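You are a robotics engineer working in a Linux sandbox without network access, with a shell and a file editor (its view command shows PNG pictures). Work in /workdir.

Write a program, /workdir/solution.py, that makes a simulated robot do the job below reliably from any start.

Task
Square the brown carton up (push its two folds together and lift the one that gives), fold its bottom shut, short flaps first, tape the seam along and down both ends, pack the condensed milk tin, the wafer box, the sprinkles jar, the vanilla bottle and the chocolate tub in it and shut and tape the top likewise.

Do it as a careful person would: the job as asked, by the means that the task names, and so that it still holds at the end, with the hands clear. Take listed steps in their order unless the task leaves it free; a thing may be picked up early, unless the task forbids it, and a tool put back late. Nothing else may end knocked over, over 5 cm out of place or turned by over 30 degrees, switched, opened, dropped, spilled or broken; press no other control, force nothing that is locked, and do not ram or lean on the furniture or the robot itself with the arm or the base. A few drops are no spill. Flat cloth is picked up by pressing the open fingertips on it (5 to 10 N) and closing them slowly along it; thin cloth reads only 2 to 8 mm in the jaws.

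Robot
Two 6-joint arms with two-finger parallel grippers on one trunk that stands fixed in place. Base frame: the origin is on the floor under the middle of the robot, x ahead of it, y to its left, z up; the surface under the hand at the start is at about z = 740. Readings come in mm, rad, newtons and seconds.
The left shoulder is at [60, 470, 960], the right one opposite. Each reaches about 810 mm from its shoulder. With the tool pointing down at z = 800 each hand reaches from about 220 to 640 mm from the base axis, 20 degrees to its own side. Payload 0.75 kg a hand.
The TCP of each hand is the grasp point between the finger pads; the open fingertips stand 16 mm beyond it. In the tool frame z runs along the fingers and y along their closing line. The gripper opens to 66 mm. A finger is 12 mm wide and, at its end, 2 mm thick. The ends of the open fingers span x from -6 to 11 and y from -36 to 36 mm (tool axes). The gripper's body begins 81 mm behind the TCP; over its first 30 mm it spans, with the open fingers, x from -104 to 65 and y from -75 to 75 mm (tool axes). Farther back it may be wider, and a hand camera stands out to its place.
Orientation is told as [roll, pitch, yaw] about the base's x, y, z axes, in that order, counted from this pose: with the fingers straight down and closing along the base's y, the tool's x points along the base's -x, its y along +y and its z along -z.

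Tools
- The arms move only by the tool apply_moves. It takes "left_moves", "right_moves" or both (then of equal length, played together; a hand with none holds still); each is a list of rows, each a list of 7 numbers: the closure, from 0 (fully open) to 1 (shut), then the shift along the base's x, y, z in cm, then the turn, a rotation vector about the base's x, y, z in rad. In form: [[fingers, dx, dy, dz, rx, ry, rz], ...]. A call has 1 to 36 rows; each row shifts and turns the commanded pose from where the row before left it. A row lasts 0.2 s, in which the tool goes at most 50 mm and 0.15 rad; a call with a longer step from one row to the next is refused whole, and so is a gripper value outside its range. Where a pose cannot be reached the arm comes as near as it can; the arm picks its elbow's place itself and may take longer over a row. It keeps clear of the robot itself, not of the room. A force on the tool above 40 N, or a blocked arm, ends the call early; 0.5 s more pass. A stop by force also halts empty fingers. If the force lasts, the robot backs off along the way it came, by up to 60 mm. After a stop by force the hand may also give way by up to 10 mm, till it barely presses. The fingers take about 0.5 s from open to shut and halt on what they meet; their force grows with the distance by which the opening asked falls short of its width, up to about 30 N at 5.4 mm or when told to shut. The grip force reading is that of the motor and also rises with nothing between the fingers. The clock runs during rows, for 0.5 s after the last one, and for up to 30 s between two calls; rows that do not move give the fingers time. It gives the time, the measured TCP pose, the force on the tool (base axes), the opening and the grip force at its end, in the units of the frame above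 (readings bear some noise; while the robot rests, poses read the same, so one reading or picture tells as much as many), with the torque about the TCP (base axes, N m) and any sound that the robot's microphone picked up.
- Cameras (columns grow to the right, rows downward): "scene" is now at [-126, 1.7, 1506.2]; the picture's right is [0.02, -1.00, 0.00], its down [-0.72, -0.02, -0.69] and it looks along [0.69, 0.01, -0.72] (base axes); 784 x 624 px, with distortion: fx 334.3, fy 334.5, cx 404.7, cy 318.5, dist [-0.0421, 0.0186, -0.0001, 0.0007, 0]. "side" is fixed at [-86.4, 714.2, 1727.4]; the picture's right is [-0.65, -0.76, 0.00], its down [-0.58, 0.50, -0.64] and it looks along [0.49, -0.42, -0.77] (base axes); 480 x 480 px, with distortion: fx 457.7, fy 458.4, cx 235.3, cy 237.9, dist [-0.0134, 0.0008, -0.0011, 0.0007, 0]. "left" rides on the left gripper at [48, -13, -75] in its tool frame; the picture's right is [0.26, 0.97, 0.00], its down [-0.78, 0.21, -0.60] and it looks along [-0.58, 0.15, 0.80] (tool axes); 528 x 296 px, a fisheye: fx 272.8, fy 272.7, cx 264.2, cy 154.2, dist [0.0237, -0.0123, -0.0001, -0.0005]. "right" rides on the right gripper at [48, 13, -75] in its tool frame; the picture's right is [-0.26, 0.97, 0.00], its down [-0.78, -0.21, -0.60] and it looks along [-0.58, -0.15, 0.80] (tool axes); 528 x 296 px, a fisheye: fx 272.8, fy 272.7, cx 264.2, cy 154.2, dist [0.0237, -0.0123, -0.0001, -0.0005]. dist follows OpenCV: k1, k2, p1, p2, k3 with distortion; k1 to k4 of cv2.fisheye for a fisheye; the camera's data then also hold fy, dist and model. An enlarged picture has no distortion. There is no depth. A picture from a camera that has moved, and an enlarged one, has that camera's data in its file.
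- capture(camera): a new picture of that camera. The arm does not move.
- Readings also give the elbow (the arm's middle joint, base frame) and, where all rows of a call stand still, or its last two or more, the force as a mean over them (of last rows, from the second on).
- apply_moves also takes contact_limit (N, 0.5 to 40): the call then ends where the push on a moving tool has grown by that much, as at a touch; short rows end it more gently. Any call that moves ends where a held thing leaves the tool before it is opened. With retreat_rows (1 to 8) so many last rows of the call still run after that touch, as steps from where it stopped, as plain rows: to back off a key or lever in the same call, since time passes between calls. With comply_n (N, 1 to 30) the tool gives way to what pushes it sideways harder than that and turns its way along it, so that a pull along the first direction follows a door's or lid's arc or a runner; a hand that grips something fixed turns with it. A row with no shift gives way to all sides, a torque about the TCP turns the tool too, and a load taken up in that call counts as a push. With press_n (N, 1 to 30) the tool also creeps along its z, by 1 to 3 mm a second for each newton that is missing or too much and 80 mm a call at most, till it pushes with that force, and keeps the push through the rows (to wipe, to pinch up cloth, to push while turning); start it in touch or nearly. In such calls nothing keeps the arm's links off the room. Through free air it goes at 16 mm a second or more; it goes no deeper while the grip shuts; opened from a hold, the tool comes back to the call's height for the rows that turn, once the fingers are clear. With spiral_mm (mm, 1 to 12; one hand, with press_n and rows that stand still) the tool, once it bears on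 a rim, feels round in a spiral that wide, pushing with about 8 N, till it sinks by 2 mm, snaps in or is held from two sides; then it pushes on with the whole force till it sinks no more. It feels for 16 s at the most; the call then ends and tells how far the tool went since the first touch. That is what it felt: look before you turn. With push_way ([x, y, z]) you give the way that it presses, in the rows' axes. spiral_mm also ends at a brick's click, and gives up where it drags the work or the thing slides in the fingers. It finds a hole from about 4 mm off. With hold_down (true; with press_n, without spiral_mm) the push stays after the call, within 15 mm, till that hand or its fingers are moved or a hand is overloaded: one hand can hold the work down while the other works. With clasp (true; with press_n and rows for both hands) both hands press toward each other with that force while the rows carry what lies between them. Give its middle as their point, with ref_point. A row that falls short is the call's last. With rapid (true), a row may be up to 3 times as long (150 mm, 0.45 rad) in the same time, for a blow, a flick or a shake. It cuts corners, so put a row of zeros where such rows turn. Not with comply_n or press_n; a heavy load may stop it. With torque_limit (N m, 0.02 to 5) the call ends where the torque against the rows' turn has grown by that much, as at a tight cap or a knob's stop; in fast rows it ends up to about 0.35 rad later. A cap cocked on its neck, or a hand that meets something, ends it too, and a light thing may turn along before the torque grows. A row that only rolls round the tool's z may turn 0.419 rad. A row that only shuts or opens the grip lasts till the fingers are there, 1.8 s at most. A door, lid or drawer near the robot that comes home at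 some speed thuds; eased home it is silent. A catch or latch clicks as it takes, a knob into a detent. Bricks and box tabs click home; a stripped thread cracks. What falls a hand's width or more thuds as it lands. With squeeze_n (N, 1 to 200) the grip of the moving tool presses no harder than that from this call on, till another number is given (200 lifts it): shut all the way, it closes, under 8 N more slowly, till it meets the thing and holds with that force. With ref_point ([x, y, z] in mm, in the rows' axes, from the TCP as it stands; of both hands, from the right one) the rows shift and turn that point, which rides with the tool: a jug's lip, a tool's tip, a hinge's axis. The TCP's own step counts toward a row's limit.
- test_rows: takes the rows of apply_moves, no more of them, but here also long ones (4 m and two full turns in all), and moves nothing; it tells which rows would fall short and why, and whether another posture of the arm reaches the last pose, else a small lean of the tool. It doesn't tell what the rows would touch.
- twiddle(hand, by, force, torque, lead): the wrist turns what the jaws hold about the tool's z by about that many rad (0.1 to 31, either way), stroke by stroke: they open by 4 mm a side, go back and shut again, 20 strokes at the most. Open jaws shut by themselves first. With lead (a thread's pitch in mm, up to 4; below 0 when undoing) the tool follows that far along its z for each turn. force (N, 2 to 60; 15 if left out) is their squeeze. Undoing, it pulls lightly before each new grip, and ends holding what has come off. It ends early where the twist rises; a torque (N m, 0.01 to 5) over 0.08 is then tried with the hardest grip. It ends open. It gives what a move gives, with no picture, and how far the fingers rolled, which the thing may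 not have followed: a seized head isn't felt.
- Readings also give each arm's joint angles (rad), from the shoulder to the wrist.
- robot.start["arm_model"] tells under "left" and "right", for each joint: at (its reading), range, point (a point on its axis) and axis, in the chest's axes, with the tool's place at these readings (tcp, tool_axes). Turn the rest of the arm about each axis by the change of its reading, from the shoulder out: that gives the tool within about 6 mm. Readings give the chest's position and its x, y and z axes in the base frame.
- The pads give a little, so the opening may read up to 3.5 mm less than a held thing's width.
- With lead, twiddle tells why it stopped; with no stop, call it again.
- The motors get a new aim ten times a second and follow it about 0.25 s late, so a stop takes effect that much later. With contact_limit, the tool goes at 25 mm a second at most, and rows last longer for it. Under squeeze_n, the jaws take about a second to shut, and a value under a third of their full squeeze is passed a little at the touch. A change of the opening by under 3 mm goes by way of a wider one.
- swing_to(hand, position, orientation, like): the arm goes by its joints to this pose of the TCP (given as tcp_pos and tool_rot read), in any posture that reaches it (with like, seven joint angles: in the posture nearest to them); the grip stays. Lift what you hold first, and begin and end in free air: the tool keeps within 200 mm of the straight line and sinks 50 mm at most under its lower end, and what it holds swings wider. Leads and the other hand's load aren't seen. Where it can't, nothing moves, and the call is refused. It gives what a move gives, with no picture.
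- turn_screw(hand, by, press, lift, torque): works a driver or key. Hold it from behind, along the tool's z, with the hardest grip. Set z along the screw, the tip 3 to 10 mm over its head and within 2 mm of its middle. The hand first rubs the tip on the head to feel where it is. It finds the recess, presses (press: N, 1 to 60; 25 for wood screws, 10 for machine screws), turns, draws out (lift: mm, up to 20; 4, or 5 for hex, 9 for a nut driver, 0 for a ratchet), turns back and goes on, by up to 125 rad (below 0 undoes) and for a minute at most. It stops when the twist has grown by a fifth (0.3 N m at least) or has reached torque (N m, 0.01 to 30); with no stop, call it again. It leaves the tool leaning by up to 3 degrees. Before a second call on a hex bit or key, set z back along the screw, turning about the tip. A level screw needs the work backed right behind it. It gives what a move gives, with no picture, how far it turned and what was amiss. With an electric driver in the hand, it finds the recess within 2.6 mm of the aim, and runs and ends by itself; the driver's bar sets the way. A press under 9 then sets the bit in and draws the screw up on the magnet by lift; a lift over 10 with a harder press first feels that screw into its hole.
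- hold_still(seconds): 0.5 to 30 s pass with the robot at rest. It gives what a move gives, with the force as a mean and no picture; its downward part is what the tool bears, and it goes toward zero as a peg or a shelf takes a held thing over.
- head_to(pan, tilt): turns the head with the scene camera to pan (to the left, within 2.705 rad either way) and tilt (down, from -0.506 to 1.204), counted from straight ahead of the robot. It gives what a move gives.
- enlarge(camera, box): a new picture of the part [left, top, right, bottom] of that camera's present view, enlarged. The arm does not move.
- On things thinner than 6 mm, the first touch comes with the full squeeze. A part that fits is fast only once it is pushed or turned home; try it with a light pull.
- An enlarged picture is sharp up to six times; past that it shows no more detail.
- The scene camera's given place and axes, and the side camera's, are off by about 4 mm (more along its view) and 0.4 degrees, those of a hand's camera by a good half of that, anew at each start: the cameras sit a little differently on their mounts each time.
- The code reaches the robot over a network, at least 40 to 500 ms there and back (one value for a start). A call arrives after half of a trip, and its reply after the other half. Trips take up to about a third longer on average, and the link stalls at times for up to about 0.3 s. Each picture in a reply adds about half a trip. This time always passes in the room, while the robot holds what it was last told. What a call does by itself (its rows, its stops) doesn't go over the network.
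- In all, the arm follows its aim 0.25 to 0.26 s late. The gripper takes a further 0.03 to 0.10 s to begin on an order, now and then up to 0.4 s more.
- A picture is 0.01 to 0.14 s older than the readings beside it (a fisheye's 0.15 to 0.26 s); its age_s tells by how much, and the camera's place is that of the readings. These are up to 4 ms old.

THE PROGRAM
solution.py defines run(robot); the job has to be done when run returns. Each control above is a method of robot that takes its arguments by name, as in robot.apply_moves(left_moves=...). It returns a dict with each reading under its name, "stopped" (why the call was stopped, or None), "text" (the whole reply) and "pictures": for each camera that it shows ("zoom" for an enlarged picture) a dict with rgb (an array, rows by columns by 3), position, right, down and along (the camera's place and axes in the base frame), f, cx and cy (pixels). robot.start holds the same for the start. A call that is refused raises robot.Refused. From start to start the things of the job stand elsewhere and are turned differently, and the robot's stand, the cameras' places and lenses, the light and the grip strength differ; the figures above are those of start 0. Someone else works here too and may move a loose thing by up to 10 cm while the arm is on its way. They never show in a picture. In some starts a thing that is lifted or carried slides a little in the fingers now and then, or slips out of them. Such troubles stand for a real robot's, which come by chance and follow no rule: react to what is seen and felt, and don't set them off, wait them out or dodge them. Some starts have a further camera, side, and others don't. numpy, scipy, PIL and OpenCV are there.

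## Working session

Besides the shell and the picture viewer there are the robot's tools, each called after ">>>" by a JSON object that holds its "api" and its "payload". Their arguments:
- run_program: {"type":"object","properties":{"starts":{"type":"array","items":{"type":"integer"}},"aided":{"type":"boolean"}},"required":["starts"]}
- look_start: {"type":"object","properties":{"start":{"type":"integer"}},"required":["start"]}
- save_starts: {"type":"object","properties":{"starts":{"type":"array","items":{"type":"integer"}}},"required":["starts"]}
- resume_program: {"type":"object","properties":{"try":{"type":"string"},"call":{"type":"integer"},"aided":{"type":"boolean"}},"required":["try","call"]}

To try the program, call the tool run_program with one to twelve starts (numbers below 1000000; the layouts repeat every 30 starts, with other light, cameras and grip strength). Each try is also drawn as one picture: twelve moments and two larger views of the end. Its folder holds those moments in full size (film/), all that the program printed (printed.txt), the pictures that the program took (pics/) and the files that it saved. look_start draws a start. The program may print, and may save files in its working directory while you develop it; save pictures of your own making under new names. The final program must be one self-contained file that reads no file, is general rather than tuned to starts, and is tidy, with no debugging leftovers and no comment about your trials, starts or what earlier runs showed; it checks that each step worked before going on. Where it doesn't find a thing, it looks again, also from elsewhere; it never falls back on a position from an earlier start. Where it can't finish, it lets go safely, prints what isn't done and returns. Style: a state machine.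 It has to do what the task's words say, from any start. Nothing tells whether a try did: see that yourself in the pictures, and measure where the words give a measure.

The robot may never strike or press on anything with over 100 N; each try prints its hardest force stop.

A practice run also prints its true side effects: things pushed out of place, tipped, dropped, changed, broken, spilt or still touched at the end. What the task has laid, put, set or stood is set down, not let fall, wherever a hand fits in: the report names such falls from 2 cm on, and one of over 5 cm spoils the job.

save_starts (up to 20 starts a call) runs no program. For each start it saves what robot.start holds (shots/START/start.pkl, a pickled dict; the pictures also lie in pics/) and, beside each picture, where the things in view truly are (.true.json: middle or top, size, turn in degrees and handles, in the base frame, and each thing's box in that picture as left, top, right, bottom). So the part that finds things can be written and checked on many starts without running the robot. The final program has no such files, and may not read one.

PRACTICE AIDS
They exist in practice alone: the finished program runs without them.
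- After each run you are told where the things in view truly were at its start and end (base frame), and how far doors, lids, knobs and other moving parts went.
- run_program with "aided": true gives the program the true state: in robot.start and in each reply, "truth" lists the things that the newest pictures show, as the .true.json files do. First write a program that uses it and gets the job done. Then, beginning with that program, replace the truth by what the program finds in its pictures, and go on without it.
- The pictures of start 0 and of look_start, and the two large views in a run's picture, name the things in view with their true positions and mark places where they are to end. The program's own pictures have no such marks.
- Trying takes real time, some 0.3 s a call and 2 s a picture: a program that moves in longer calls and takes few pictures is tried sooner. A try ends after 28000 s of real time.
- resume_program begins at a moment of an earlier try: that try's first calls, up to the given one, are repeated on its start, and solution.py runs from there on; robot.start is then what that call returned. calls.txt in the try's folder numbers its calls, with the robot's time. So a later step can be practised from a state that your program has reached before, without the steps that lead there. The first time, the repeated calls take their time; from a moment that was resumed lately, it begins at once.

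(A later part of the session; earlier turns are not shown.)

```bash
cd /workdir && wc -l src/*.py && cat src/p5.py
```

```text
   144 src/p0.py
   343 src/p1.py
   132 src/p2.py
   147 src/p3.py
   373 src/p3b.py
   166 src/p3z.py
   226 src/p4.py
   747 src/p5.py
  2278 total


# ---------------------------------------------------------------- the job

FURNITURE = [Solid([550, 0, TABLE - 40], [340, 1000, 40])]
UNSEEN = [Solid([600, 0, 800], [400, 1000, 80]), Solid([800, 0, 900], [180, 1000, 150])]
REST = {'left': np.array([280.0, 430.0, 1080.0]), 'right': np.array([280.0, -520.0, 1080.0])}
MOST_STEPS, MOST_TROUBLES, MOST_REPEATS = 130, 16, 5
WIDE = 108
# The room asked for around a hand that takes a good. The map of the room errs on the safe side, so it may be cut into at need.
LEEWAYS = 6, 1, -6, -14
PAIRS = [BACK, FRONT], [NEAR, FAR]
SQUARE = range(84, 97, 3)
SHUT = dict.fromkeys(range(4), (85, 95))
SPRUNG = {**SHUT, BACK: (25, 95), FRONT: (25, 95)}


class Job:
    """The state machine. Each state is a method that does one step, checks it and returns the next state."""

    def __init__(self, robot):
        self.arms = Arms(robot)
        self.eyes = Eyes(robot, self.arms)
        self.carton = self.gun = self.gun_place = self.flat_place = self.place = None
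        self.goods, self.packed = {}, {}
        self.upright = self.shut = self.taped = False
        self.carried = self.missing = self.hold = None
        self.fold_height, self.passes, self.leeway = 9.0, 0, LEEWAYS[0]

    # ---- helpers

    def station(self, upright, corner=90.0, flaps=(0, 0, 0, 0)):
        """The carton where both hands can work on it."""
        return Carton.standing(*self.place, -46, upright, corner, flaps)

    def around(self, *but):
        """All that an arm may run into, but for some things."""
        if not self.carton:
            return UNSEEN
        things = [thing for thing in (self.carton, self.gun, self.eyes.room) if thing not in but]
        goods = [good.solid() for name, good in {**self.goods, **self.packed}.items() if name not in but]
        return FURNITURE + goods + [solid for thing in things for solid in thing.solids()]

    def begin(self, side, stroke, grip=None, but=()):
        """Take a hand to the first pose of a stroke, in the posture that suits all of it."""
        path = ease(side, stroke)[1]
        if path is None:
            raise Trouble(f'the {side} arm cannot follow its stroke')
        self.arms.travel(side, path[0], self.around(*but), grip)

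    def rest(self, *sides):
        for side in sides or SIDES:
            if norm(self.arms.pose(side)[0] - REST[side]) > 30:
                self.begin(side, [(REST[side], TOOL_DOWN)])

    def begin_both(self, strokes, grip):
        """Take both hands to their strokes; the one whose place is free goes first."""
        paths = {side: ease(side, strokes[side])[1] for side in SIDES}
        if any(path is None for path in paths.values()):
            raise Trouble('an arm cannot follow its stroke')
        room = {side: body(side, paths[side][0]).clearance([self.arms.body(OTHER[side])]) for side in SIDES}
        first = max(SIDES, key=room.get)
        if room[first] < 20:
            self.rest(OTHER[first])
        for side in (first, OTHER[first]):
            self.arms.travel(side, paths[side][0], self.around(), grip)

    def look(self, expected=None, flaps=None, corners=None, reach=12):
        """Find the carton again. Flaps gives the least and the greatest angle of those flaps that have been moved."""
        expected, flaps = expected or self.carton, flaps or {}
        play = [np.ptp(flaps[k]) / 2 if k in flaps else 7.5 * (expected.c[2] > 0.5) for k in range(4)]
        expected = expected.folded({k: np.mean(span) for k, span in flaps.items()})
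        self.carton = self.eyes.carton(expected, reach, [expected.corner] if corners is None else corners, play, [good.solid() for good in self.goods.values()])
        return self.carton

    def was_moved(self):
        """Tells whether the carton lies elsewhere than it did."""
        before = self.carton
        return norm(self.look(reach=WIDE).centre - before.centre) > 6

    # ---- finding things and making room

    def tour(self):
        """Shots of the table from all outlooks that are free."""
        shots = []
        for side in SIDES:
            for q in OUTLOOKS:
                if not self.carton or body(side, q).clearance(self.around()) > 20:
                    self.arms.travel(side, q, self.around(), 0)
                    shots.append(self.eyes.shot(side))
            for a in (-50, 50) if self.upright and side == 'right' else ():
                self.begin(side, [(self.carton.at(a, 0, 90), leaning(-np.sign(a) * self.carton.a, 12, 180))], 0)
                shots.append(self.eyes.shot(side))
            self.rest(side)
        return shots

    def survey(self):
        """Look at the table with the head and from many sides with both hands."""
        self.arms.settle()
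        self.rest()
        self.eyes.aim()
        self.carton, self.gun, self.goods = self.eyes.survey(self.tour())
        self.gun_place, roll = self.gun, self.gun.at(Gun.ROLL)[1]
        self.flat_place = Carton.lying(438, max(roll + 255, -240), -94)
        self.place = 405, max(roll + 225, -170)
        return self.make_room

    def swept(self):
        """The space near the table that the carton and the left hand will pass through before the goods are packed."""
        way, sliding = sliding_strokes(self.carton, self.flat_place, self.gun.solids())
        box = self.station(True)
        solids = [Solid(flat.centre, [177, 90, 132], flat.axes) for flat in way] + [
            Solid(box.centre, [LONG / 2 + a, SHORT / 2 + b, 90], box.axes) for a, b in ((68, 0), (0, 68))]
        for strokes in (sliding, joined(squaring_strokes(self.flat_place, 10), 'down', 'push', 'lift', 'open', 'ease', 'off'),
                        joined(flipping_strokes(self.station(False), box)), *(spreading_strokes(box, flaps) for flaps in PAIRS)):
            path = ease('left', strokes['left'])[1]
            if path is not None:
                hand = body('left', path)
                low = hand.centres[..., 2] - hand.radii < TABLE + 100
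                solids += [Balls(hand.centres[low], np.broadcast_to(hand.radii, low.shape)[low])] * bool(low.any())
        return solids

    def free_places(self, good, swept):
        """Places on the bare table that leave room around a good, first those near the right shoulder and far from the table's edge."""
        kind, spots = good.kind, grid(range(220, 660, 8), range(-150, 340, 8), [TABLE + good.kind.height])
        things = self.carton.solids() + [other.solid() for other in self.goods.values() if other is not good]
        ways = unit((spots - SHOULDER['right']) * LEVEL) * (kind.half[0] - 15) * (not kind.radius)
        rooms = [[self.eyes.room.bare_around(ends) + 12] + [solid.distance(ends - z * Z) + 4 * (solid in swept) for solid in things + swept for z in (0, 50)]
                 for ends in (spots - ways, spots + ways)]
        room = np.min(rooms, (0, 1)) - (kind.radius or kind.half[1] + 4)
        palm_room = np.min([solid.distance(spots + 80 * Z) for solid in self.station(True, flaps=[-60] * 4).solids()], 0)
        cost = np.interp(norm((spots - SHOULDER['right']) * LEVEL), [0, 620, 680], [0, 620, 780]) + 0.1 * norm(spots - good.centre)
        cost -= 3 * np.minimum(room, 30) + 1.5 * np.minimum(palm_room, 85) + 0.6 * np.minimum(spots[:, 0], 400)
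        return [Good.standing(good.name, *spot[:2], 0 if kind.radius else bearing(spot - SHOULDER['right']))
                for spot in peaks(spots, (2000 - cost) * (room > 15), 24, 26)]

    def make_room(self):
        """Move one of the goods that stand in the way of the work on the carton."""
        self.rest()
        self.look(reach=WIDE)
        self.gun = self.eyes.gun(self.gun)
        self.goods, swept = self.eyes.goods(self.goods, []), self.swept()
        hindering = sorted((good for good in self.goods.values() if gap(good, swept) < 7), key=lambda good: gap(good, swept))
        if not hindering:
            return self.slide
        for self.leeway, good in itertools.product(LEEWAYS, hindering):
            if self.shift_good(good, self.free_places(good, swept)):
                return self.make_room
        raise Trouble(f'the {hindering[0].name} cannot be moved out of the way')

    def slide(self):
        """Drag the flat carton to where both folds are in reach."""
        arms, flat, target = self.arms, self.carton, self.flat_place
        if (np.abs(flat.centre - target.centre) < [12, 9, 99]).all() and abs(flat.yaw - target.yaw) < 4:
            return self.square
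        beyond = target.moved(target.pose + np.clip(target.pose - flat.pose, -3, 3))
        strokes = sliding_strokes(flat, beyond, self.gun.solids())[1]
        self.begin_both(strokes, 1)
        if self.was_moved():
            return self.make_room
        arms.move(**{side: strokes[side][1] for side in SIDES})
        arms.move(**{side: strokes[side][2] for side in SIDES}, speed=40)
        for side in SIDES:
            arms[side].press(12)
        arms.move(**{side: strokes[side][2:-1] for side in SIDES}, speed=50)
        for side in SIDES:
            arms[side].press(0)
        arms.move(**{side: strokes[side][-1] for side in SIDES})
        self.look(target, reach=32)
        return self.slide

    # ---- setting the carton up

    def square(self):
        """Push the two folds together and lift the one that gives."""
        arms, flat = self.arms, self.carton

        def tip(side):
            p, R = arms.pose(side)
            return p + R @ TIP_EDGE

        phases = squaring_strokes(flat, self.fold_height)
        self.begin_both(joined(phases, 'down', 'push', 'lift', 'open'), 1)
        if self.was_moved():
            return self.make_room
        arms.move(**phases['down'], speed=60)
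        print('   z', tip('left')[2] - TABLE, tip('right')[2] - TABLE)  #D
        phases = squaring_strokes(flat, 2 * self.fold_height + TABLE - tip('right')[2])
        arms.move(**phases['push'], speed=20)
        print('   D', norm(tip('right') - tip('left')))  #D
        if norm(tip('right') - tip('left')) < 333:
            self.fold_height -= 1.8
            arms.shift(left=70 * Z - 20 * flat.a, right=60 * Z + 10 * flat.a)
            self.look()
            return self.slide
        arms.move(**phases['lift'], speed=60)
        print('   D', norm(tip('right') - tip('left')))  #D
        if self.look(flat.sheared(40), corners=(2, 30, 35, 40, 45)).corner < 20:
            self.fold_height += 1.3
            arms.move(**phases['lower'], speed=80)
            self.look()
            return self.slide
        for name, speed in (('open', 70), ('ease', 100), ('off', 150)):
            arms.move(**phases[name], speed=speed)
        if self.look(Carton.lying(*(flat.centre + 8 * flat.a)[:2], flat.yaw, 38), corners=range(2, 71, 4), reach=28).corner < 25:
            raise Trouble('the carton did not open')
        return self.stand

    def stand(self):
        """Take the opened carton by its upper bottom flap and stand it bottom up."""
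        arms, tube = self.arms, self.carton
        target = self.station(False)
        target = target.moved(target.pose + [-14, 3, 0])
        stroke = easiest('right', [standing_stroke(tube, target, swivel) for swivel in (12, 16, 8, 20, 4)])
        self.begin('left', [placed(target.at(-270, 60, 120), leaning(target.a, 55))], 0)
        self.begin('right', stroke, 0)
        arms.move(right=stroke[1:4], speed=80)
        arms.move(right=(stroke[3][0] + 10 * Z, None, 1), rest=2)
        if not 1 < arms.opening('right') < 7:
            raise Trouble('the hand missed the flap')
        arms.move(right=stroke[4:7], rest=2)
        arms.move(right=stroke[7:], speed=40)
        self.look(target, corners=tube.corner + np.array([-1, 1, 3]), reach=16)
        return self.fold_first_flap

    def fold_first_flap(self):
        """While the right hand holds the carton, fold its near short flap, which squares it and keeps it so."""
        held = self.carton
        shapes = [held.sheared(corner) for corner in np.linspace(held.corner, 90, 7)]
        self.carton = box = shapes[-1]
        keys = [(shapes[0], 0, 100, 35), (shapes[0], 0, 55, 25)] + [(shape, 0, 55, 4) for shape in shapes]
        keys += [(box, angle, 56 - angle / 10, 5) for angle in (10, 20, 30, 45, 60, 75, 90, 108)]
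        stroke = [finger(shape.flap(NEAR, *key, -23), leaning(box.a, 55), -box.b) for shape, *key in keys]
        self.arms.move(left=stroke[:2])
        self.arms.move(left=stroke[2:], speed=50)
        self.arms.move(left=[finger(box.flap(NEAR, *key, -33), leaning(box.a, 55), -box.b) for key in ((80, 48, 15), (30, 55, 35), (0, -14, 20), (0, -14, 3))])
        if self.look(flaps={NEAR: (20, 90)}, corners=range(60, 94, 3)).corner < 78:
            raise Trouble('the carton is not square')
        self.arms.move(right=(None, None, 0.5), rest=2)
        self.arms.move(right=(self.arms.goal('right')[0] + 70 * Z + 10 * box.a - 10 * box.b, turn(box.a, 14) @ leaning(-box.a, 10)))
        return self.fold_second_flap

    def fold_second_flap(self):
        """Fold the far short flap while the left hand backs the carton."""
        box = self.carton
        keys = [(0, 110, 27), (0, 56, 17)] + [(angle, 56 - angle / 12, 2) for angle in range(0, 106, 15)] + [(50, 56, 20)]
        stroke = [finger(box.flap(FAR, *key, -10), leaning(box.b, 8), box.a) for key in keys]
        self.arms.move(right=stroke[:2])
        self.arms.move(right=stroke[2:], speed=60)
        self.arms.move(left=[placed(box.at(-150, 0, height), leaning(box.a, 55)) for height in (0, 100)])
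        self.look(flaps={NEAR: (20, 90), FAR: (20, 90)}, corners=SQUARE)
        return self.fold_short_flaps

    def fold_short_flaps(self):
        """Push both short flaps down at once, and end with a finger of the right hand on each."""
        arms, box = self.arms, self.carton
        near, far = np.linspace(np.minimum(box.flaps[:2], 65) - 5, [92, 76], 7).T
        left = [(near[0], 100, 40), (near[0], 50, 25)] + [(angle, 55 - angle / 6, 5) for angle in near]
        left = [tip_on_flap(box, NEAR, leaning(box.a, 60), *key) for key in left]
        R = leaning(box.b, 8)
        right = [(far[0], 100, 32), (far[0], 58, 17)] + [(angle, np.interp(angle, [50, 76], [56, 63]), 2) for angle in far]
        right = [finger(box.flap(FAR, *key, -20), R, box.a) for key in right]
        self.begin_both({'left': left, 'right': right}, 0)
        arms.move(left=left[1], right=right[1])
        arms.move(left=left[2:], right=right[2:], speed=45)
        box = self.look(flaps={NEAR: (60, 110), FAR: (70, 85)})
        arms.move(right=[placed(box.at(0, -20, height), R) for height in (7, -18)], speed=45)
        arms.move(left=[placed(box.at(-70, 0, 25), left[0][1]), placed(box.at(-135, 0, 100), left[0][1])])
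        self.look(flaps={NEAR: (70, 115), FAR: (70, 115)}, corners=SQUARE)
        return self.fold_long_flaps

    def fold_long_flaps(self):
< truncated lines 282-469 >
...f.carton, self.upright, self.shut, self.taped, self.passes = target, True, False, False, 0
        self.look(target, dict.fromkeys(range(4), (-25, 25)), SQUARE, 24)
        return self.spread

    def spread(self):
        """Bend the top flaps outward, two opposite ones at a time, so that a hand fits into the carton."""
        for flaps in PAIRS:
            if max(self.carton.flaps[flaps]) > -42:
                strokes = spreading_strokes(self.carton, flaps)
                self.begin_both(strokes, 1)
                self.arms.move(**strokes, speed=70)
                self.look(flaps=dict.fromkeys(flaps, (-110, 10)), reach=24)
                return self.spread
        return self.pack

    def takings(self, side, good, manner, spare=0):
        """The grips with which a hand can take a good, those with the most room first."""
        solids, found = self.around(good.name), []
        sure = self.around(good.name, self.eyes.room)
        for grip in grips(good, *manner):
            stroke = taking_stroke(good, grip)
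            in_reach = all(postures(side, p + (4 + spare) * unit(p - SHOULDER[side]), R) for p, R in stroke[:2])
            if in_reach and hand_room(side, stroke[1], sure + [good.solid()], grip.opening) > 1:
                found.append((min(ease(side, stroke, solids, grip.opening)[0], 20), grip))
        return [grip for room, grip in sorted(found, key=lambda choice: -choice[0]) if room > self.leeway + spare]

    def into_carton(self, good, grip):
        """The room left at best, and the place, when the right hand sets a gripped good into the carton."""
        box, choices = self.carton, []
        solids = box.solids()[:8] + [other.solid() for other in self.packed.values()]
        turns = range(0, 360, 15) if good.kind.radius else good.kind.slot[2] + np.array([0, 180])
        for angle, da, db in itertools.product(turns, (0, -2, 2), (0, -3, 3)):
            a, b = good.kind.slot[0] + da, good.kind.slot[1] + db
            place = Good.standing(good.name, *box.at(a, b, 0)[:2], box.yaw + angle, FLOOR)
            room = min(hand_room('right', grip_pose(place, grip), solids, good.kind.width + 8), gap(place, solids), 10)
            choices.append((room - 0.4 * np.hypot(da, db), place))
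        for room, place in sorted(choices, key=lambda choice: -choice[0]):
            if ease('right', setting_stroke(place, grip, 150))[0] > 10:
                return room, place
        return -np.inf, None

    def packing(self, good, most, spare=0):
        """A grip with which the right hand can both take a good and set it into the carton, and the place there."""
        best = (self.leeway + spare) / 4, None
        for manner in manners(good, most):
            for grip in {grip.axes[2, 0] > 1e-6: grip for grip in self.takings('right', good, manner, spare)[::-1]}.values():
                room, place = self.into_carton(good, grip)
                if room > 4.5:
                    return grip, place
                if room > best[0]:
                    best = room, (grip, place)
        return best[1]

    def shift_good(self, good, places, suits=bool):
        """Move a good to one of some places on the table that suits; tells whether a hand can do so."""
        solids, suited = self.around(good.name), {}
        turns = good.yaw + np.array(sorted(range(-160, 181, 20), key=abs))
        if not good.kind.radius:
            places = [Good(good.name, place.centre, turn(Z, place.yaw + yaw)) for place in places for yaw in (0, 30, -30, 60, -60)]
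        for manner, side in itertools.product(manners(good, 90, (0, 10, -10)), SIDES):
            reach = UPPER + FORE + HAND * sin(manner[0]) - 8
            near = [place for place in places if norm((place.centre - SHOULDER[side]) * LEVEL) < reach]
            for place, grip in itertools.product(near, self.takings(side, good, manner)[:4] if near else []):
                for yaw in turns if good.kind.radius else (place.yaw, place.yaw + 180):
                    target = Good(good.name, place.centre, turn(Z, yaw))
                    if suited.get(place, True) and ease(side, setting_stroke(target, grip), solids, grip.opening)[0] > max(self.leeway + 2, 2):
                        suited[place] = suits(place)
                        if suited[place]:
                            if self.take(side, good, grip):
                                self.set_down(side, target, grip, 20, grip.opening)
                                self.goods[good.name] = place
                            return True
        return False

    def take(self, side, good, grip):
        """Pick a good up, unless it turns out to stand elsewhere."""
        arms, width = self.arms, good.kind.width
        self.begin(side, taking_stroke(good, grip), 1 - grip.opening / 66)
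        seen = self.eyes.at_hand(side, good)
        if not seen:
            self.missing = good.name
            raise Trouble(f'the {good.name} is not where it was')
        print('   take', side, good.name, grip.tilt, (seen.centre - good.centre)[:2], end='')  #D
        if norm(seen.centre - good.centre) > 8 or not (good.kind.radius and good.stands) and abs(wrap(seen.yaw - good.yaw, 180)) > 8:
            self.goods[good.name] = seen
            return False
        stroke = taking_stroke(Good(good.name, seen.centre, good.axes), grip)
        arms.move(**{side: stroke[:2]}, speed=70)
        arms.move(**{side: (None, None, 1)}, rest=2)
        if abs(arms.opening(side) - width + 1.5) > 5:
            arms.move(**{side: (None, None, 1 - grip.opening / 66)}, rest=2)
            arms.move(**{side: stroke[0]}, speed=70)
            raise Trouble(f'the hand missed the {good.name}')
        arms[side].held, self.carried = [held_balls(good, grip)], (good, grip)
        arms.move(**{side: stroke[2]}, speed=60)
        return True

    def carry(self, side, name, stroke):
        """Take a held good to the start of a stroke: straight up, across as low as there is room, and down."""
        arms, start, best = self.arms, self.arms.goal(side), (-30, None)
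        solids = TRUNK + self.around(name) + [arms.body(OTHER[side])]
        for across in carrying_strokes(start, stroke[0]):
            path = trace(side, [start, *across, *stroke], arms[side].q)
            if path is not None and margin(path).min() > 0.04 and np.abs(path[:, 4]).min() > 0.15:
                path = trace(side, [start, *across, stroke[0]], arms[side].q)
                level = forward(side, path)[0][:, 2] > across[0][0][2] - 1
                room = body(side, path, arms.opening(side), arms[side].held).clearance(solids)
                room = (room - 10 * (level & np.roll(level, 1) & np.roll(level, -1)))[1:-1].min()
                if room > best[0]:
                    best = room, across
                if room > 2:
                    break
        if best[0] <= 2:
            with contextlib.suppress(Blocked if best[1] else ()):
                return self.begin(side, stroke, but=[name])
        arms.move(**{side: best[1][0]}, speed=90)
        arms.move(**{side: best[1][1:] + stroke[:1]})

    def set_down(self, side, place, grip, height, opening):
        """Lower a held good from a height onto a place and let go. One that has slid down to its lid hangs lower."""
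        arms, kind = self.arms, place.kind
        self.carry(side, place.name, setting_stroke(place, grip, height))
        if arms.opening(side) < kind.width - 8:
            grip = grip._replace(point=grip.point + kind.depth * Z)
        stroke = setting_stroke(place, grip)
        arms.move(**{side: stroke[1]}, speed=110)
        arms.move(**{side: stroke[2]}, speed=30)
        if arms.opening(side) < 8:
            raise Trouble(f'the {place.name} has slipped from the hand')
        if height > 100 and arms.pose(side)[0][2] > stroke[2][0][2] + 20:
            raise Trouble(f'the {place.name} does not go down into its place')
        arms[side].held, self.carried = [], None
        arms.move(**{side: (None, None, 1 - opening / 66)}, rest=2)
        arms.move(**{side: stroke[0]}, speed=110)

    def pack(self):
        """Set the next good into the carton, or bring one into the right hand's reach."""
        self.rest()
        self.look()
        if not self.goods:
            return self.raise_flaps
        self.goods = self.eyes.goods(self.goods, self.carton.solids())
        for self.leeway in LEEWAYS:
            for good in self.goods.values():
                plan = good.stands and self.packing(good, 15 if self.leeway > 0 else 40)
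                if plan:
                    if self.take('right', good, plan[0]):
                        self.stow(*plan)
                    return self.pack
            for good in self.goods.values():
                if self.shift_good(good, self.free_places(good, []), lambda place: self.packing(place, 10, 5)):
                    return self.pack
        raise Trouble('no hand can get at the goods')

    def stow(self, grip, place):
        """Set the good in the right hand into the carton, and see that it stands there."""
        self.set_down('right', place, grip, 150, place.kind.width + 8)
        seen = self.eyes.in_carton(place)
        self.arms.shift(right=60 * Z)
        if not seen:
            self.missing = place.name
            raise Trouble(f'the {place.name} is not to be seen in the carton')
        self.packed[place.name] = seen
        del self.goods[place.name]

    def raise_flaps(self):
        """Bring the spread flaps upright again, two opposite ones at a time."""
        for flaps in PAIRS:
            if min(self.carton.flaps[flaps]) < -20:
                strokes = raising_strokes(self.carton, flaps)
                self.begin_both(strokes, 1)
                self.arms.move(**strokes, speed=80)
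                self.look(flaps=dict.fromkeys(flaps, (-70, 50)))
                return self.raise_flaps
        return self.centre if self.astray() else self.fold_short_flaps

    def finish(self):
        self.rest()

    # ---- after a mishap

    def back_off(self, side):
        """Draw a hand back from what it may be touching."""
        p, R = self.arms.goal(side)
        for way in (50 * Z - 25 * R[:, 2], 40 * Z, -30 * R[:, 2]):
            if p[2] < TABLE + 300 and trace(side, [(p, R), (p + way, R)], self.arms[side].q) is not None:
                return self.arms.shift(**{side: way}, speed=60)

    def let_go(self):
        """Put back what the hands still hold, and take both out of the way."""
        arms = self.arms
        for side in SIDES:
            arms[side].press(0)
        arms.settle()
        for side in SIDES:
            if arms.opening(side) < 8 and (arms[side].held or arms.opening(side) > 1):
                if arms[side].held and self.carried:
                    self.missing, self.carried = self.carried[0].name, None
                arms[side].held = []
                arms.move(**{side: (None, None, 0.6)}, rest=2)
            self.back_off(side)
            if arms[side].held and self.carried:
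                self.set_down(side, *self.carried, 20, self.carried[1].opening)
            elif arms[side].held:
                self.bear_gun(3.7)
                self.lay_gun_down()
        self.rest()

    def recover(self):
        """Let go, find the carton and the tape gun again, and go on with the step that the carton's shape calls for."""
        self.let_go()
        if not self.carton:
            return self.survey
        self.gun = self.eyes.gun(self.gun)
        if self.carton.c[2] < 0.5:
            box = self.look(corners=range(2, 71, 6), reach=WIDE)
            return self.search if self.missing else self.stand if box.corner > 25 else self.make_room
        if self.shut:
            self.look(flaps=SPRUNG, reach=WIDE)
            return self.check_tape
        self.look(reach=WIDE)
        box = self.look(flaps=dict.fromkeys(range(4), (-90, 100)), corners=SQUARE if self.upright else range(24, 97, 6), reach=32)
        if self.missing:
            return self.search
        if box.corner < 78 or not self.upright and max(box.flaps[:2]) < 25:
            return self.stand
        if self.upright and self.goods:
            return self.spread
        if box.flaps[BACK] > 18 and min(box.flaps[:2]) > 70:
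            self.begin('right', [placed(box.at(0, -20, 90), leaning(box.b, 8))], 0)
            return self.fold_long_flaps
        return self.raise_flaps

    def search(self):
        """Look everywhere for the good that has gone missing."""
        name = self.missing
        others = [good.solid() for good in {**self.goods, **self.packed}.values() if good.name != name] + self.gun.solids()
        rating, good = self.eyes.anywhere(name, [], self.carton, others)
        if rating < 0.3:
            rating, good = self.eyes.anywhere(name, self.tour(), self.carton, others)
        if rating < 0.15:
            raise Trouble(f'the {name} is not to be seen')
        self.goods[name], self.missing = good, None
        if self.upright and Solid(self.carton.centre, [LONG / 2, SHORT / 2, WALL], self.carton.axes).distance(good.centre) < 0:
            self.packed[name] = self.goods.pop(name)
        return self.spread if self.upright else self.make_room

    def astray(self):
        """Tells whether the carton stands too far from its station for the hands to work on it."""
        off = self.carton.pose - self.station(self.upright).pose
        return norm(off[:2]) > 20 or abs(off[2]) > 4.5

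    def centre(self):
        """Bring the carton back to its station."""
        target = self.carton.moved(self.station(self.upright).pose)
        strokes = centring_strokes(self.carton, target)
        self.begin_both(strokes, 0)
        self.arms.move(**strokes, speed=45)
        self.look(target, reach=32)
        return self.check_tape if self.shut else self.fold_short_flaps

    def undone(self):
        """The parts of the job that are still to do."""
        parts = ['square the carton up', 'fold its bottom shut', 'tape its bottom', 'pack the ' + ', the '.join(self.goods or GOODS),
                 'fold its top shut', 'tape its top']
        if self.upright:
            return parts[4 - bool(self.goods) + self.shut + self.taped:]
        return parts[bool(self.carton and self.carton.corner > 78) + self.shut + self.taped:]


def run(robot):
    job = Job(robot)
    state, troubles = job.survey, []
    for _ in range(MOST_STEPS):
        try:
            state = state()
        except (Trouble, robot.Refused) as trouble:
            print(f'{state.__name__}: {trouble}')
            troubles.append(str(trouble))
            state = job.recover if len(troubles) < MOST_TROUBLES and troubles.count(str(trouble)) < MOST_REPEATS else None
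        if not state:
            break
    if job.undone():
        with contextlib.suppress(Trouble, robot.Refused):
            job.let_go()
        print('Not done: ' + '; '.join(job.undone()) + '.')
    else:
        print('The carton is packed, shut and taped.')
```

```bash
cd /workdir && sed -n 280,472p src/p5.py
```

```text
        arms.move(left=back[1:3])
        arms.move(left=back[3:-4], speed=40)
        arms['left'].press(12)
        arms.move(left=back[-4], rest=2)
        arms.move(right=placed(box.at(30, -40, 92), leaning(box.b, 8)))
        box = self.look(flaps={NEAR: (80, 95), FAR: (80, 95), BACK: (80, 95)})
        R = leaning(turn(Z, 20) @ box.b, 33)
        keys = [(0, 110, 52), (0, 55, 30)] + [(angle, 55, 5) for angle in (0, 15, 30, 45, 60, 75, 90, 98)] + [(60, 55, 32), (40, 55, 82)]
        front = [tip_on_flap(box, FRONT, R, *key, -45) for key in keys]
        arms.move(right=front[:2])
        arms.move(right=front[2:-2], speed=50)
        arms['left'].press(0)
        arms.move(left=back[-3:], right=front[-3:], speed=100)
        if min(self.look(flaps={**SHUT, BACK: (0, 80), FRONT: (0, 80)}).flaps[2:]) < 18:
            raise Trouble('a long flap did not fold')
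        self.shut = True
        return self.check_tape

    # ---- taping

    def hold_long_flaps(self):
        """Hold both long flaps down with the left hand. Those of the top gape too wide for it, so the right hand helps."""
        arms, box = self.arms, self.carton
        left = [placed(box.at(-60, b * self.upright, c), leaning(box.a, 45)) for b, c in ((14, 90), (14, 35), (0, 5))]
        keys = [(15, 105, 50), (15, 55, 25)] + [(angle, 55, 5) for angle in (30, 45, 60, 75, 90, 98)] + [(90, 55, 30), (70, 55, 90)]
        right = [tip_on_flap(box, FRONT, leaning(turn(Z, 20) @ box.b, 33), *key, 30) for key in keys]
        if self.upright:
            self.begin_both({'left': left, 'right': right}, 0)
            arms.move(right=right[1:-2], speed=60)
        else:
            self.begin('left', left, 0)
        arms['left'].press(22)
        arms.move(left=left[1:], speed=40)
        if self.upright:
            arms.move(right=right[-2:])
        if self.look(flaps={**SHUT, BACK: (25, 95)}).flaps[BACK] < 55:
            raise Trouble('the long flaps are not held down')
        self.look(flaps=SHUT)
        return self.take_gun

    def gun_stroke(self):
        """The way down onto the gun's handle, and the posture above it."""
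        p = self.gun.at(Gun.HANDLE)
        strokes = [[(p + height * Z, self.gun.axes @ turn(X, cant) @ Gun.hold(43)) for height in (70, 6, 0)] for cant in (7, -7, 10, -10)]
        choices = [(stroke, trace('right', stroke, q)) for stroke in strokes for q in postures('right', *stroke[0]) if q[4] < 0 and q[5] < 0]
        choices = [(stroke, path) for stroke, path in choices if path is not None]
        if not choices:
            raise Trouble('the tape gun is out of reach')
        stroke, path = max(choices, key=lambda choice: min(margin(choice[1]).min(), 0.08))
        return stroke, path[0]

    def bear_gun(self, weight):
        R = Gun.hold(52)
        self.arms['right'].loads = [((Gun.WEIGHT_AT - Gun.HANDLE) @ R, -weight * Z)] if weight else []
        self.arms['right'].held = [np.column_stack([(Gun.BALLS[:, :3] - Gun.HANDLE) @ R, Gun.BALLS[:, 3]])] if weight else []

    def take_gun(self):
        arms = self.arms
        arms.travel('right', self.gun_stroke()[1], self.around(), 0.2)
        self.gun = self.eyes.gun_at_hand(self.gun)
        stroke, q = self.gun_stroke()
        arms.travel('right', q, self.around())
        arms.move(right=stroke[-1], speed=50)
        arms.move(right=(None, None, 1), rest=3)
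        if 17 < arms.opening('right') < 27:
            self.hold = -Gun.HANDLE @ Gun.hold(52), 52
            self.bear_gun(3.7)
            arms.move(right=stroke[0], speed=40)
        if not 17 < arms.opening('right') < 27:
            arms.move(right=(None, None, 0.2), rest=2)
            self.bear_gun(0)
            raise Trouble('the tape gun is not in the hand')
        return self.tape

    def roll(self, *keys, **options):
        """Move the gun's roller through keys (a, c, slant)."""
        self.arms.heard = ''  #D
        self.arms.move(right=[taping_pose(self.carton, self.hold, *key) for key in keys], **options)
        print(' r', self.arms.heard.count('rip'), 'snap' * ('snap' in self.arms.heard), sep='', end='')  #D
        if not 17 < self.arms.opening('right') < 30:
            raise Trouble('the tape gun is not in the hand')

    def tape(self):
        """See how the gun sits in the hand, and roll the tape up the far end."""
        box = self.carton
        keys = (130, 35, -35), (135, -50, -42), (0, 3, 0), (-100, -55, 58)
        self.begin('right', [taping_pose(box, self.hold, *key) for key in keys], but=[self.gun])
        self.hold = self.eyes.held_gun()
        self.bear_gun(7)
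        low, wall = -48 if self.upright else -52, 100 - min(2 * self.passes, 4)
        self.roll((140, 10, -40), (135, low, -42), (122, low, -42), speed=80)
        self.roll((wall, low, -42), (wall, -4, -42), (118, 0, -40), speed=30)
        self.passes += 1
        return self.tape_seam

    def tape_seam(self):
        """Roll the tape along the seam, the left hand stepping aside on the way, then down the near end, and cut it there."""
        arms, box = self.arms, self.carton
        self.roll((116, 22, -28), (93, 22, -15), speed=50)
        self.roll((93, 3, -15), (30, 3, -6), speed=35)
        arms['left'].press(0)
        arms.shift(left=10 * Z, speed=30)
        arms.shift(left=30 * Z - 30 * box.a)
        R = leaning(turn(Z, -51) @ box.a, 63)
        arms.move(left=[(*placed(box.at(-70, 80, 40), R), 1), placed(box.at(-10, 55, 30), R)])
        arms.move(left=placed(box.at(-10, 55, 5), R), speed=30)
        arms['left'].press(24)
        arms.move(left=(None, None))
        self.roll((-95, 3, 3), (-97, 22, 10), speed=40)
        self.roll((-124, 18, 45), (-124, -8, 58), speed=50, spin=25)
        low = -48 if self.upright else -56
        self.roll((-97, -8, 58), (-97, low, 58), speed=30)
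        self.roll((-112, low - 2, 36), (-150, low, 32), (-150, 60, 20), speed=80, spin=25)
        arms['left'].press(0)
        arms.move(left=placed(box.at(-10, 55, 35), R))
        self.bear_gun(3.7)
        self.rest('left')
        return self.put_gun_back

    def lay_gun_down(self):
        arms, self.gun = self.arms, self.gun_place
        stroke, q = self.gun_stroke()
        arms.travel('right', q, self.around(self.gun))
        arms.move(right=stroke[1], speed=40)
        self.bear_gun(0)
        arms.move(right=stroke[2])
        arms.move(right=(None, None, 0.2), rest=2)
        arms.move(right=stroke[0])

    def put_gun_back(self):
        self.lay_gun_down()
        self.gun = self.eyes.gun_at_hand(self.gun)
        self.look(flaps=SPRUNG, reach=24)
        return self.check_tape

    def right_gun(self):
        """Take the tape gun from above and lay it in its place again."""
        arms = self.arms
        keys = [(self.gun, 70), (self.gun, 4), (self.gun, 8), (self.gun_place, 8), (self.gun_place, 4), (self.gun_place, 70)]
        stroke = easiest('right', [[(gun.at(Gun.HANDLE - 15 * X) + height * Z, gun.axes @ leaning(X, 5, roll)) for gun, height in keys]
                                   for roll in (0, 180)])
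        self.begin('right', stroke, 0.2)
        arms.move(right=stroke[1], speed=50)
        arms.move(right=(None, None, 1), rest=3)
        arms.move(right=stroke[2:5], speed=40, spin=15)
        arms.move(right=(None, None, 0.2), rest=2)
        arms.move(right=stroke[5])
        self.rest('right')
        self.gun = self.eyes.gun(self.gun_place)
        return self.check_tape

    def is_taped(self):
        """Look at the seam and the near end with the head, and at the far end with the right hand."""
        box = self.carton.folded(dict.fromkeys(range(4), 90))
        if not self.eyes.tape_from_head(box):
            return False
        self.begin('right', easiest('right', [[(box.at(175, 0, 25), leaning(turn(Z, swivel) @ -box.a, 10))] for swivel in (0, -20)]), 0)
        return self.eyes.tape_from_hand(box)

    def check_tape(self):
        """Go on if the seam is taped, or else tape it."""
        off = self.gun.at(Gun.HANDLE) - self.gun_place.at(Gun.HANDLE)
        if norm(off) > 20 or off[0] < -7 or abs(wrap(self.gun.yaw - self.gun_place.yaw)) > 6:
            return self.right_gun
        if self.passes and self.is_taped():
            self.carton, self.taped = self.carton.folded(dict.fromkeys(range(4), 90)), True
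            return self.finish if self.upright else self.flip
        self.carton = self.carton.folded({BACK: 40, FRONT: 35})
        return self.centre if self.astray() else self.hold_long_flaps

    # ---- packing

    def flip(self):
        """Clasp the carton between both hands and turn its open top up."""
        target = self.station(True)
        phases = flipping_strokes(self.carton, target)
        self.begin_both(joined(phases), 0)
        for name, speed, spin in (('down', 150, 35), ('clasp', 30, 35), ('lift', 60, 23), ('roll', 60, 35), ('lower', 50, 23),
                                  ('loose', 40, 35), ('off', 150, 35)):
            self.arms.move(**phases[name], speed=speed, spin=spin)
        self.carton, self.upright, self.shut, self.taped, self.passes = target, True, False, False, 0
        self.look(target, dict.fromkeys(range(4), (-25, 25)), SQUARE, 24)
        return self.spread

    def spread(self):
        """Bend the top flaps outward, two opposite ones at a time, so that a hand fits into the carton."""
        for flaps in PAIRS:
            if max(self.carton.flaps[flaps]) > -42:
                strokes = spreading_strokes(self.carton, flaps)
                self.begin_both(strokes, 1)
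                self.arms.move(**strokes, speed=70)
                self.look(flaps=dict.fromkeys(flaps, (-110, 10)), reach=24)
                return self.spread
```

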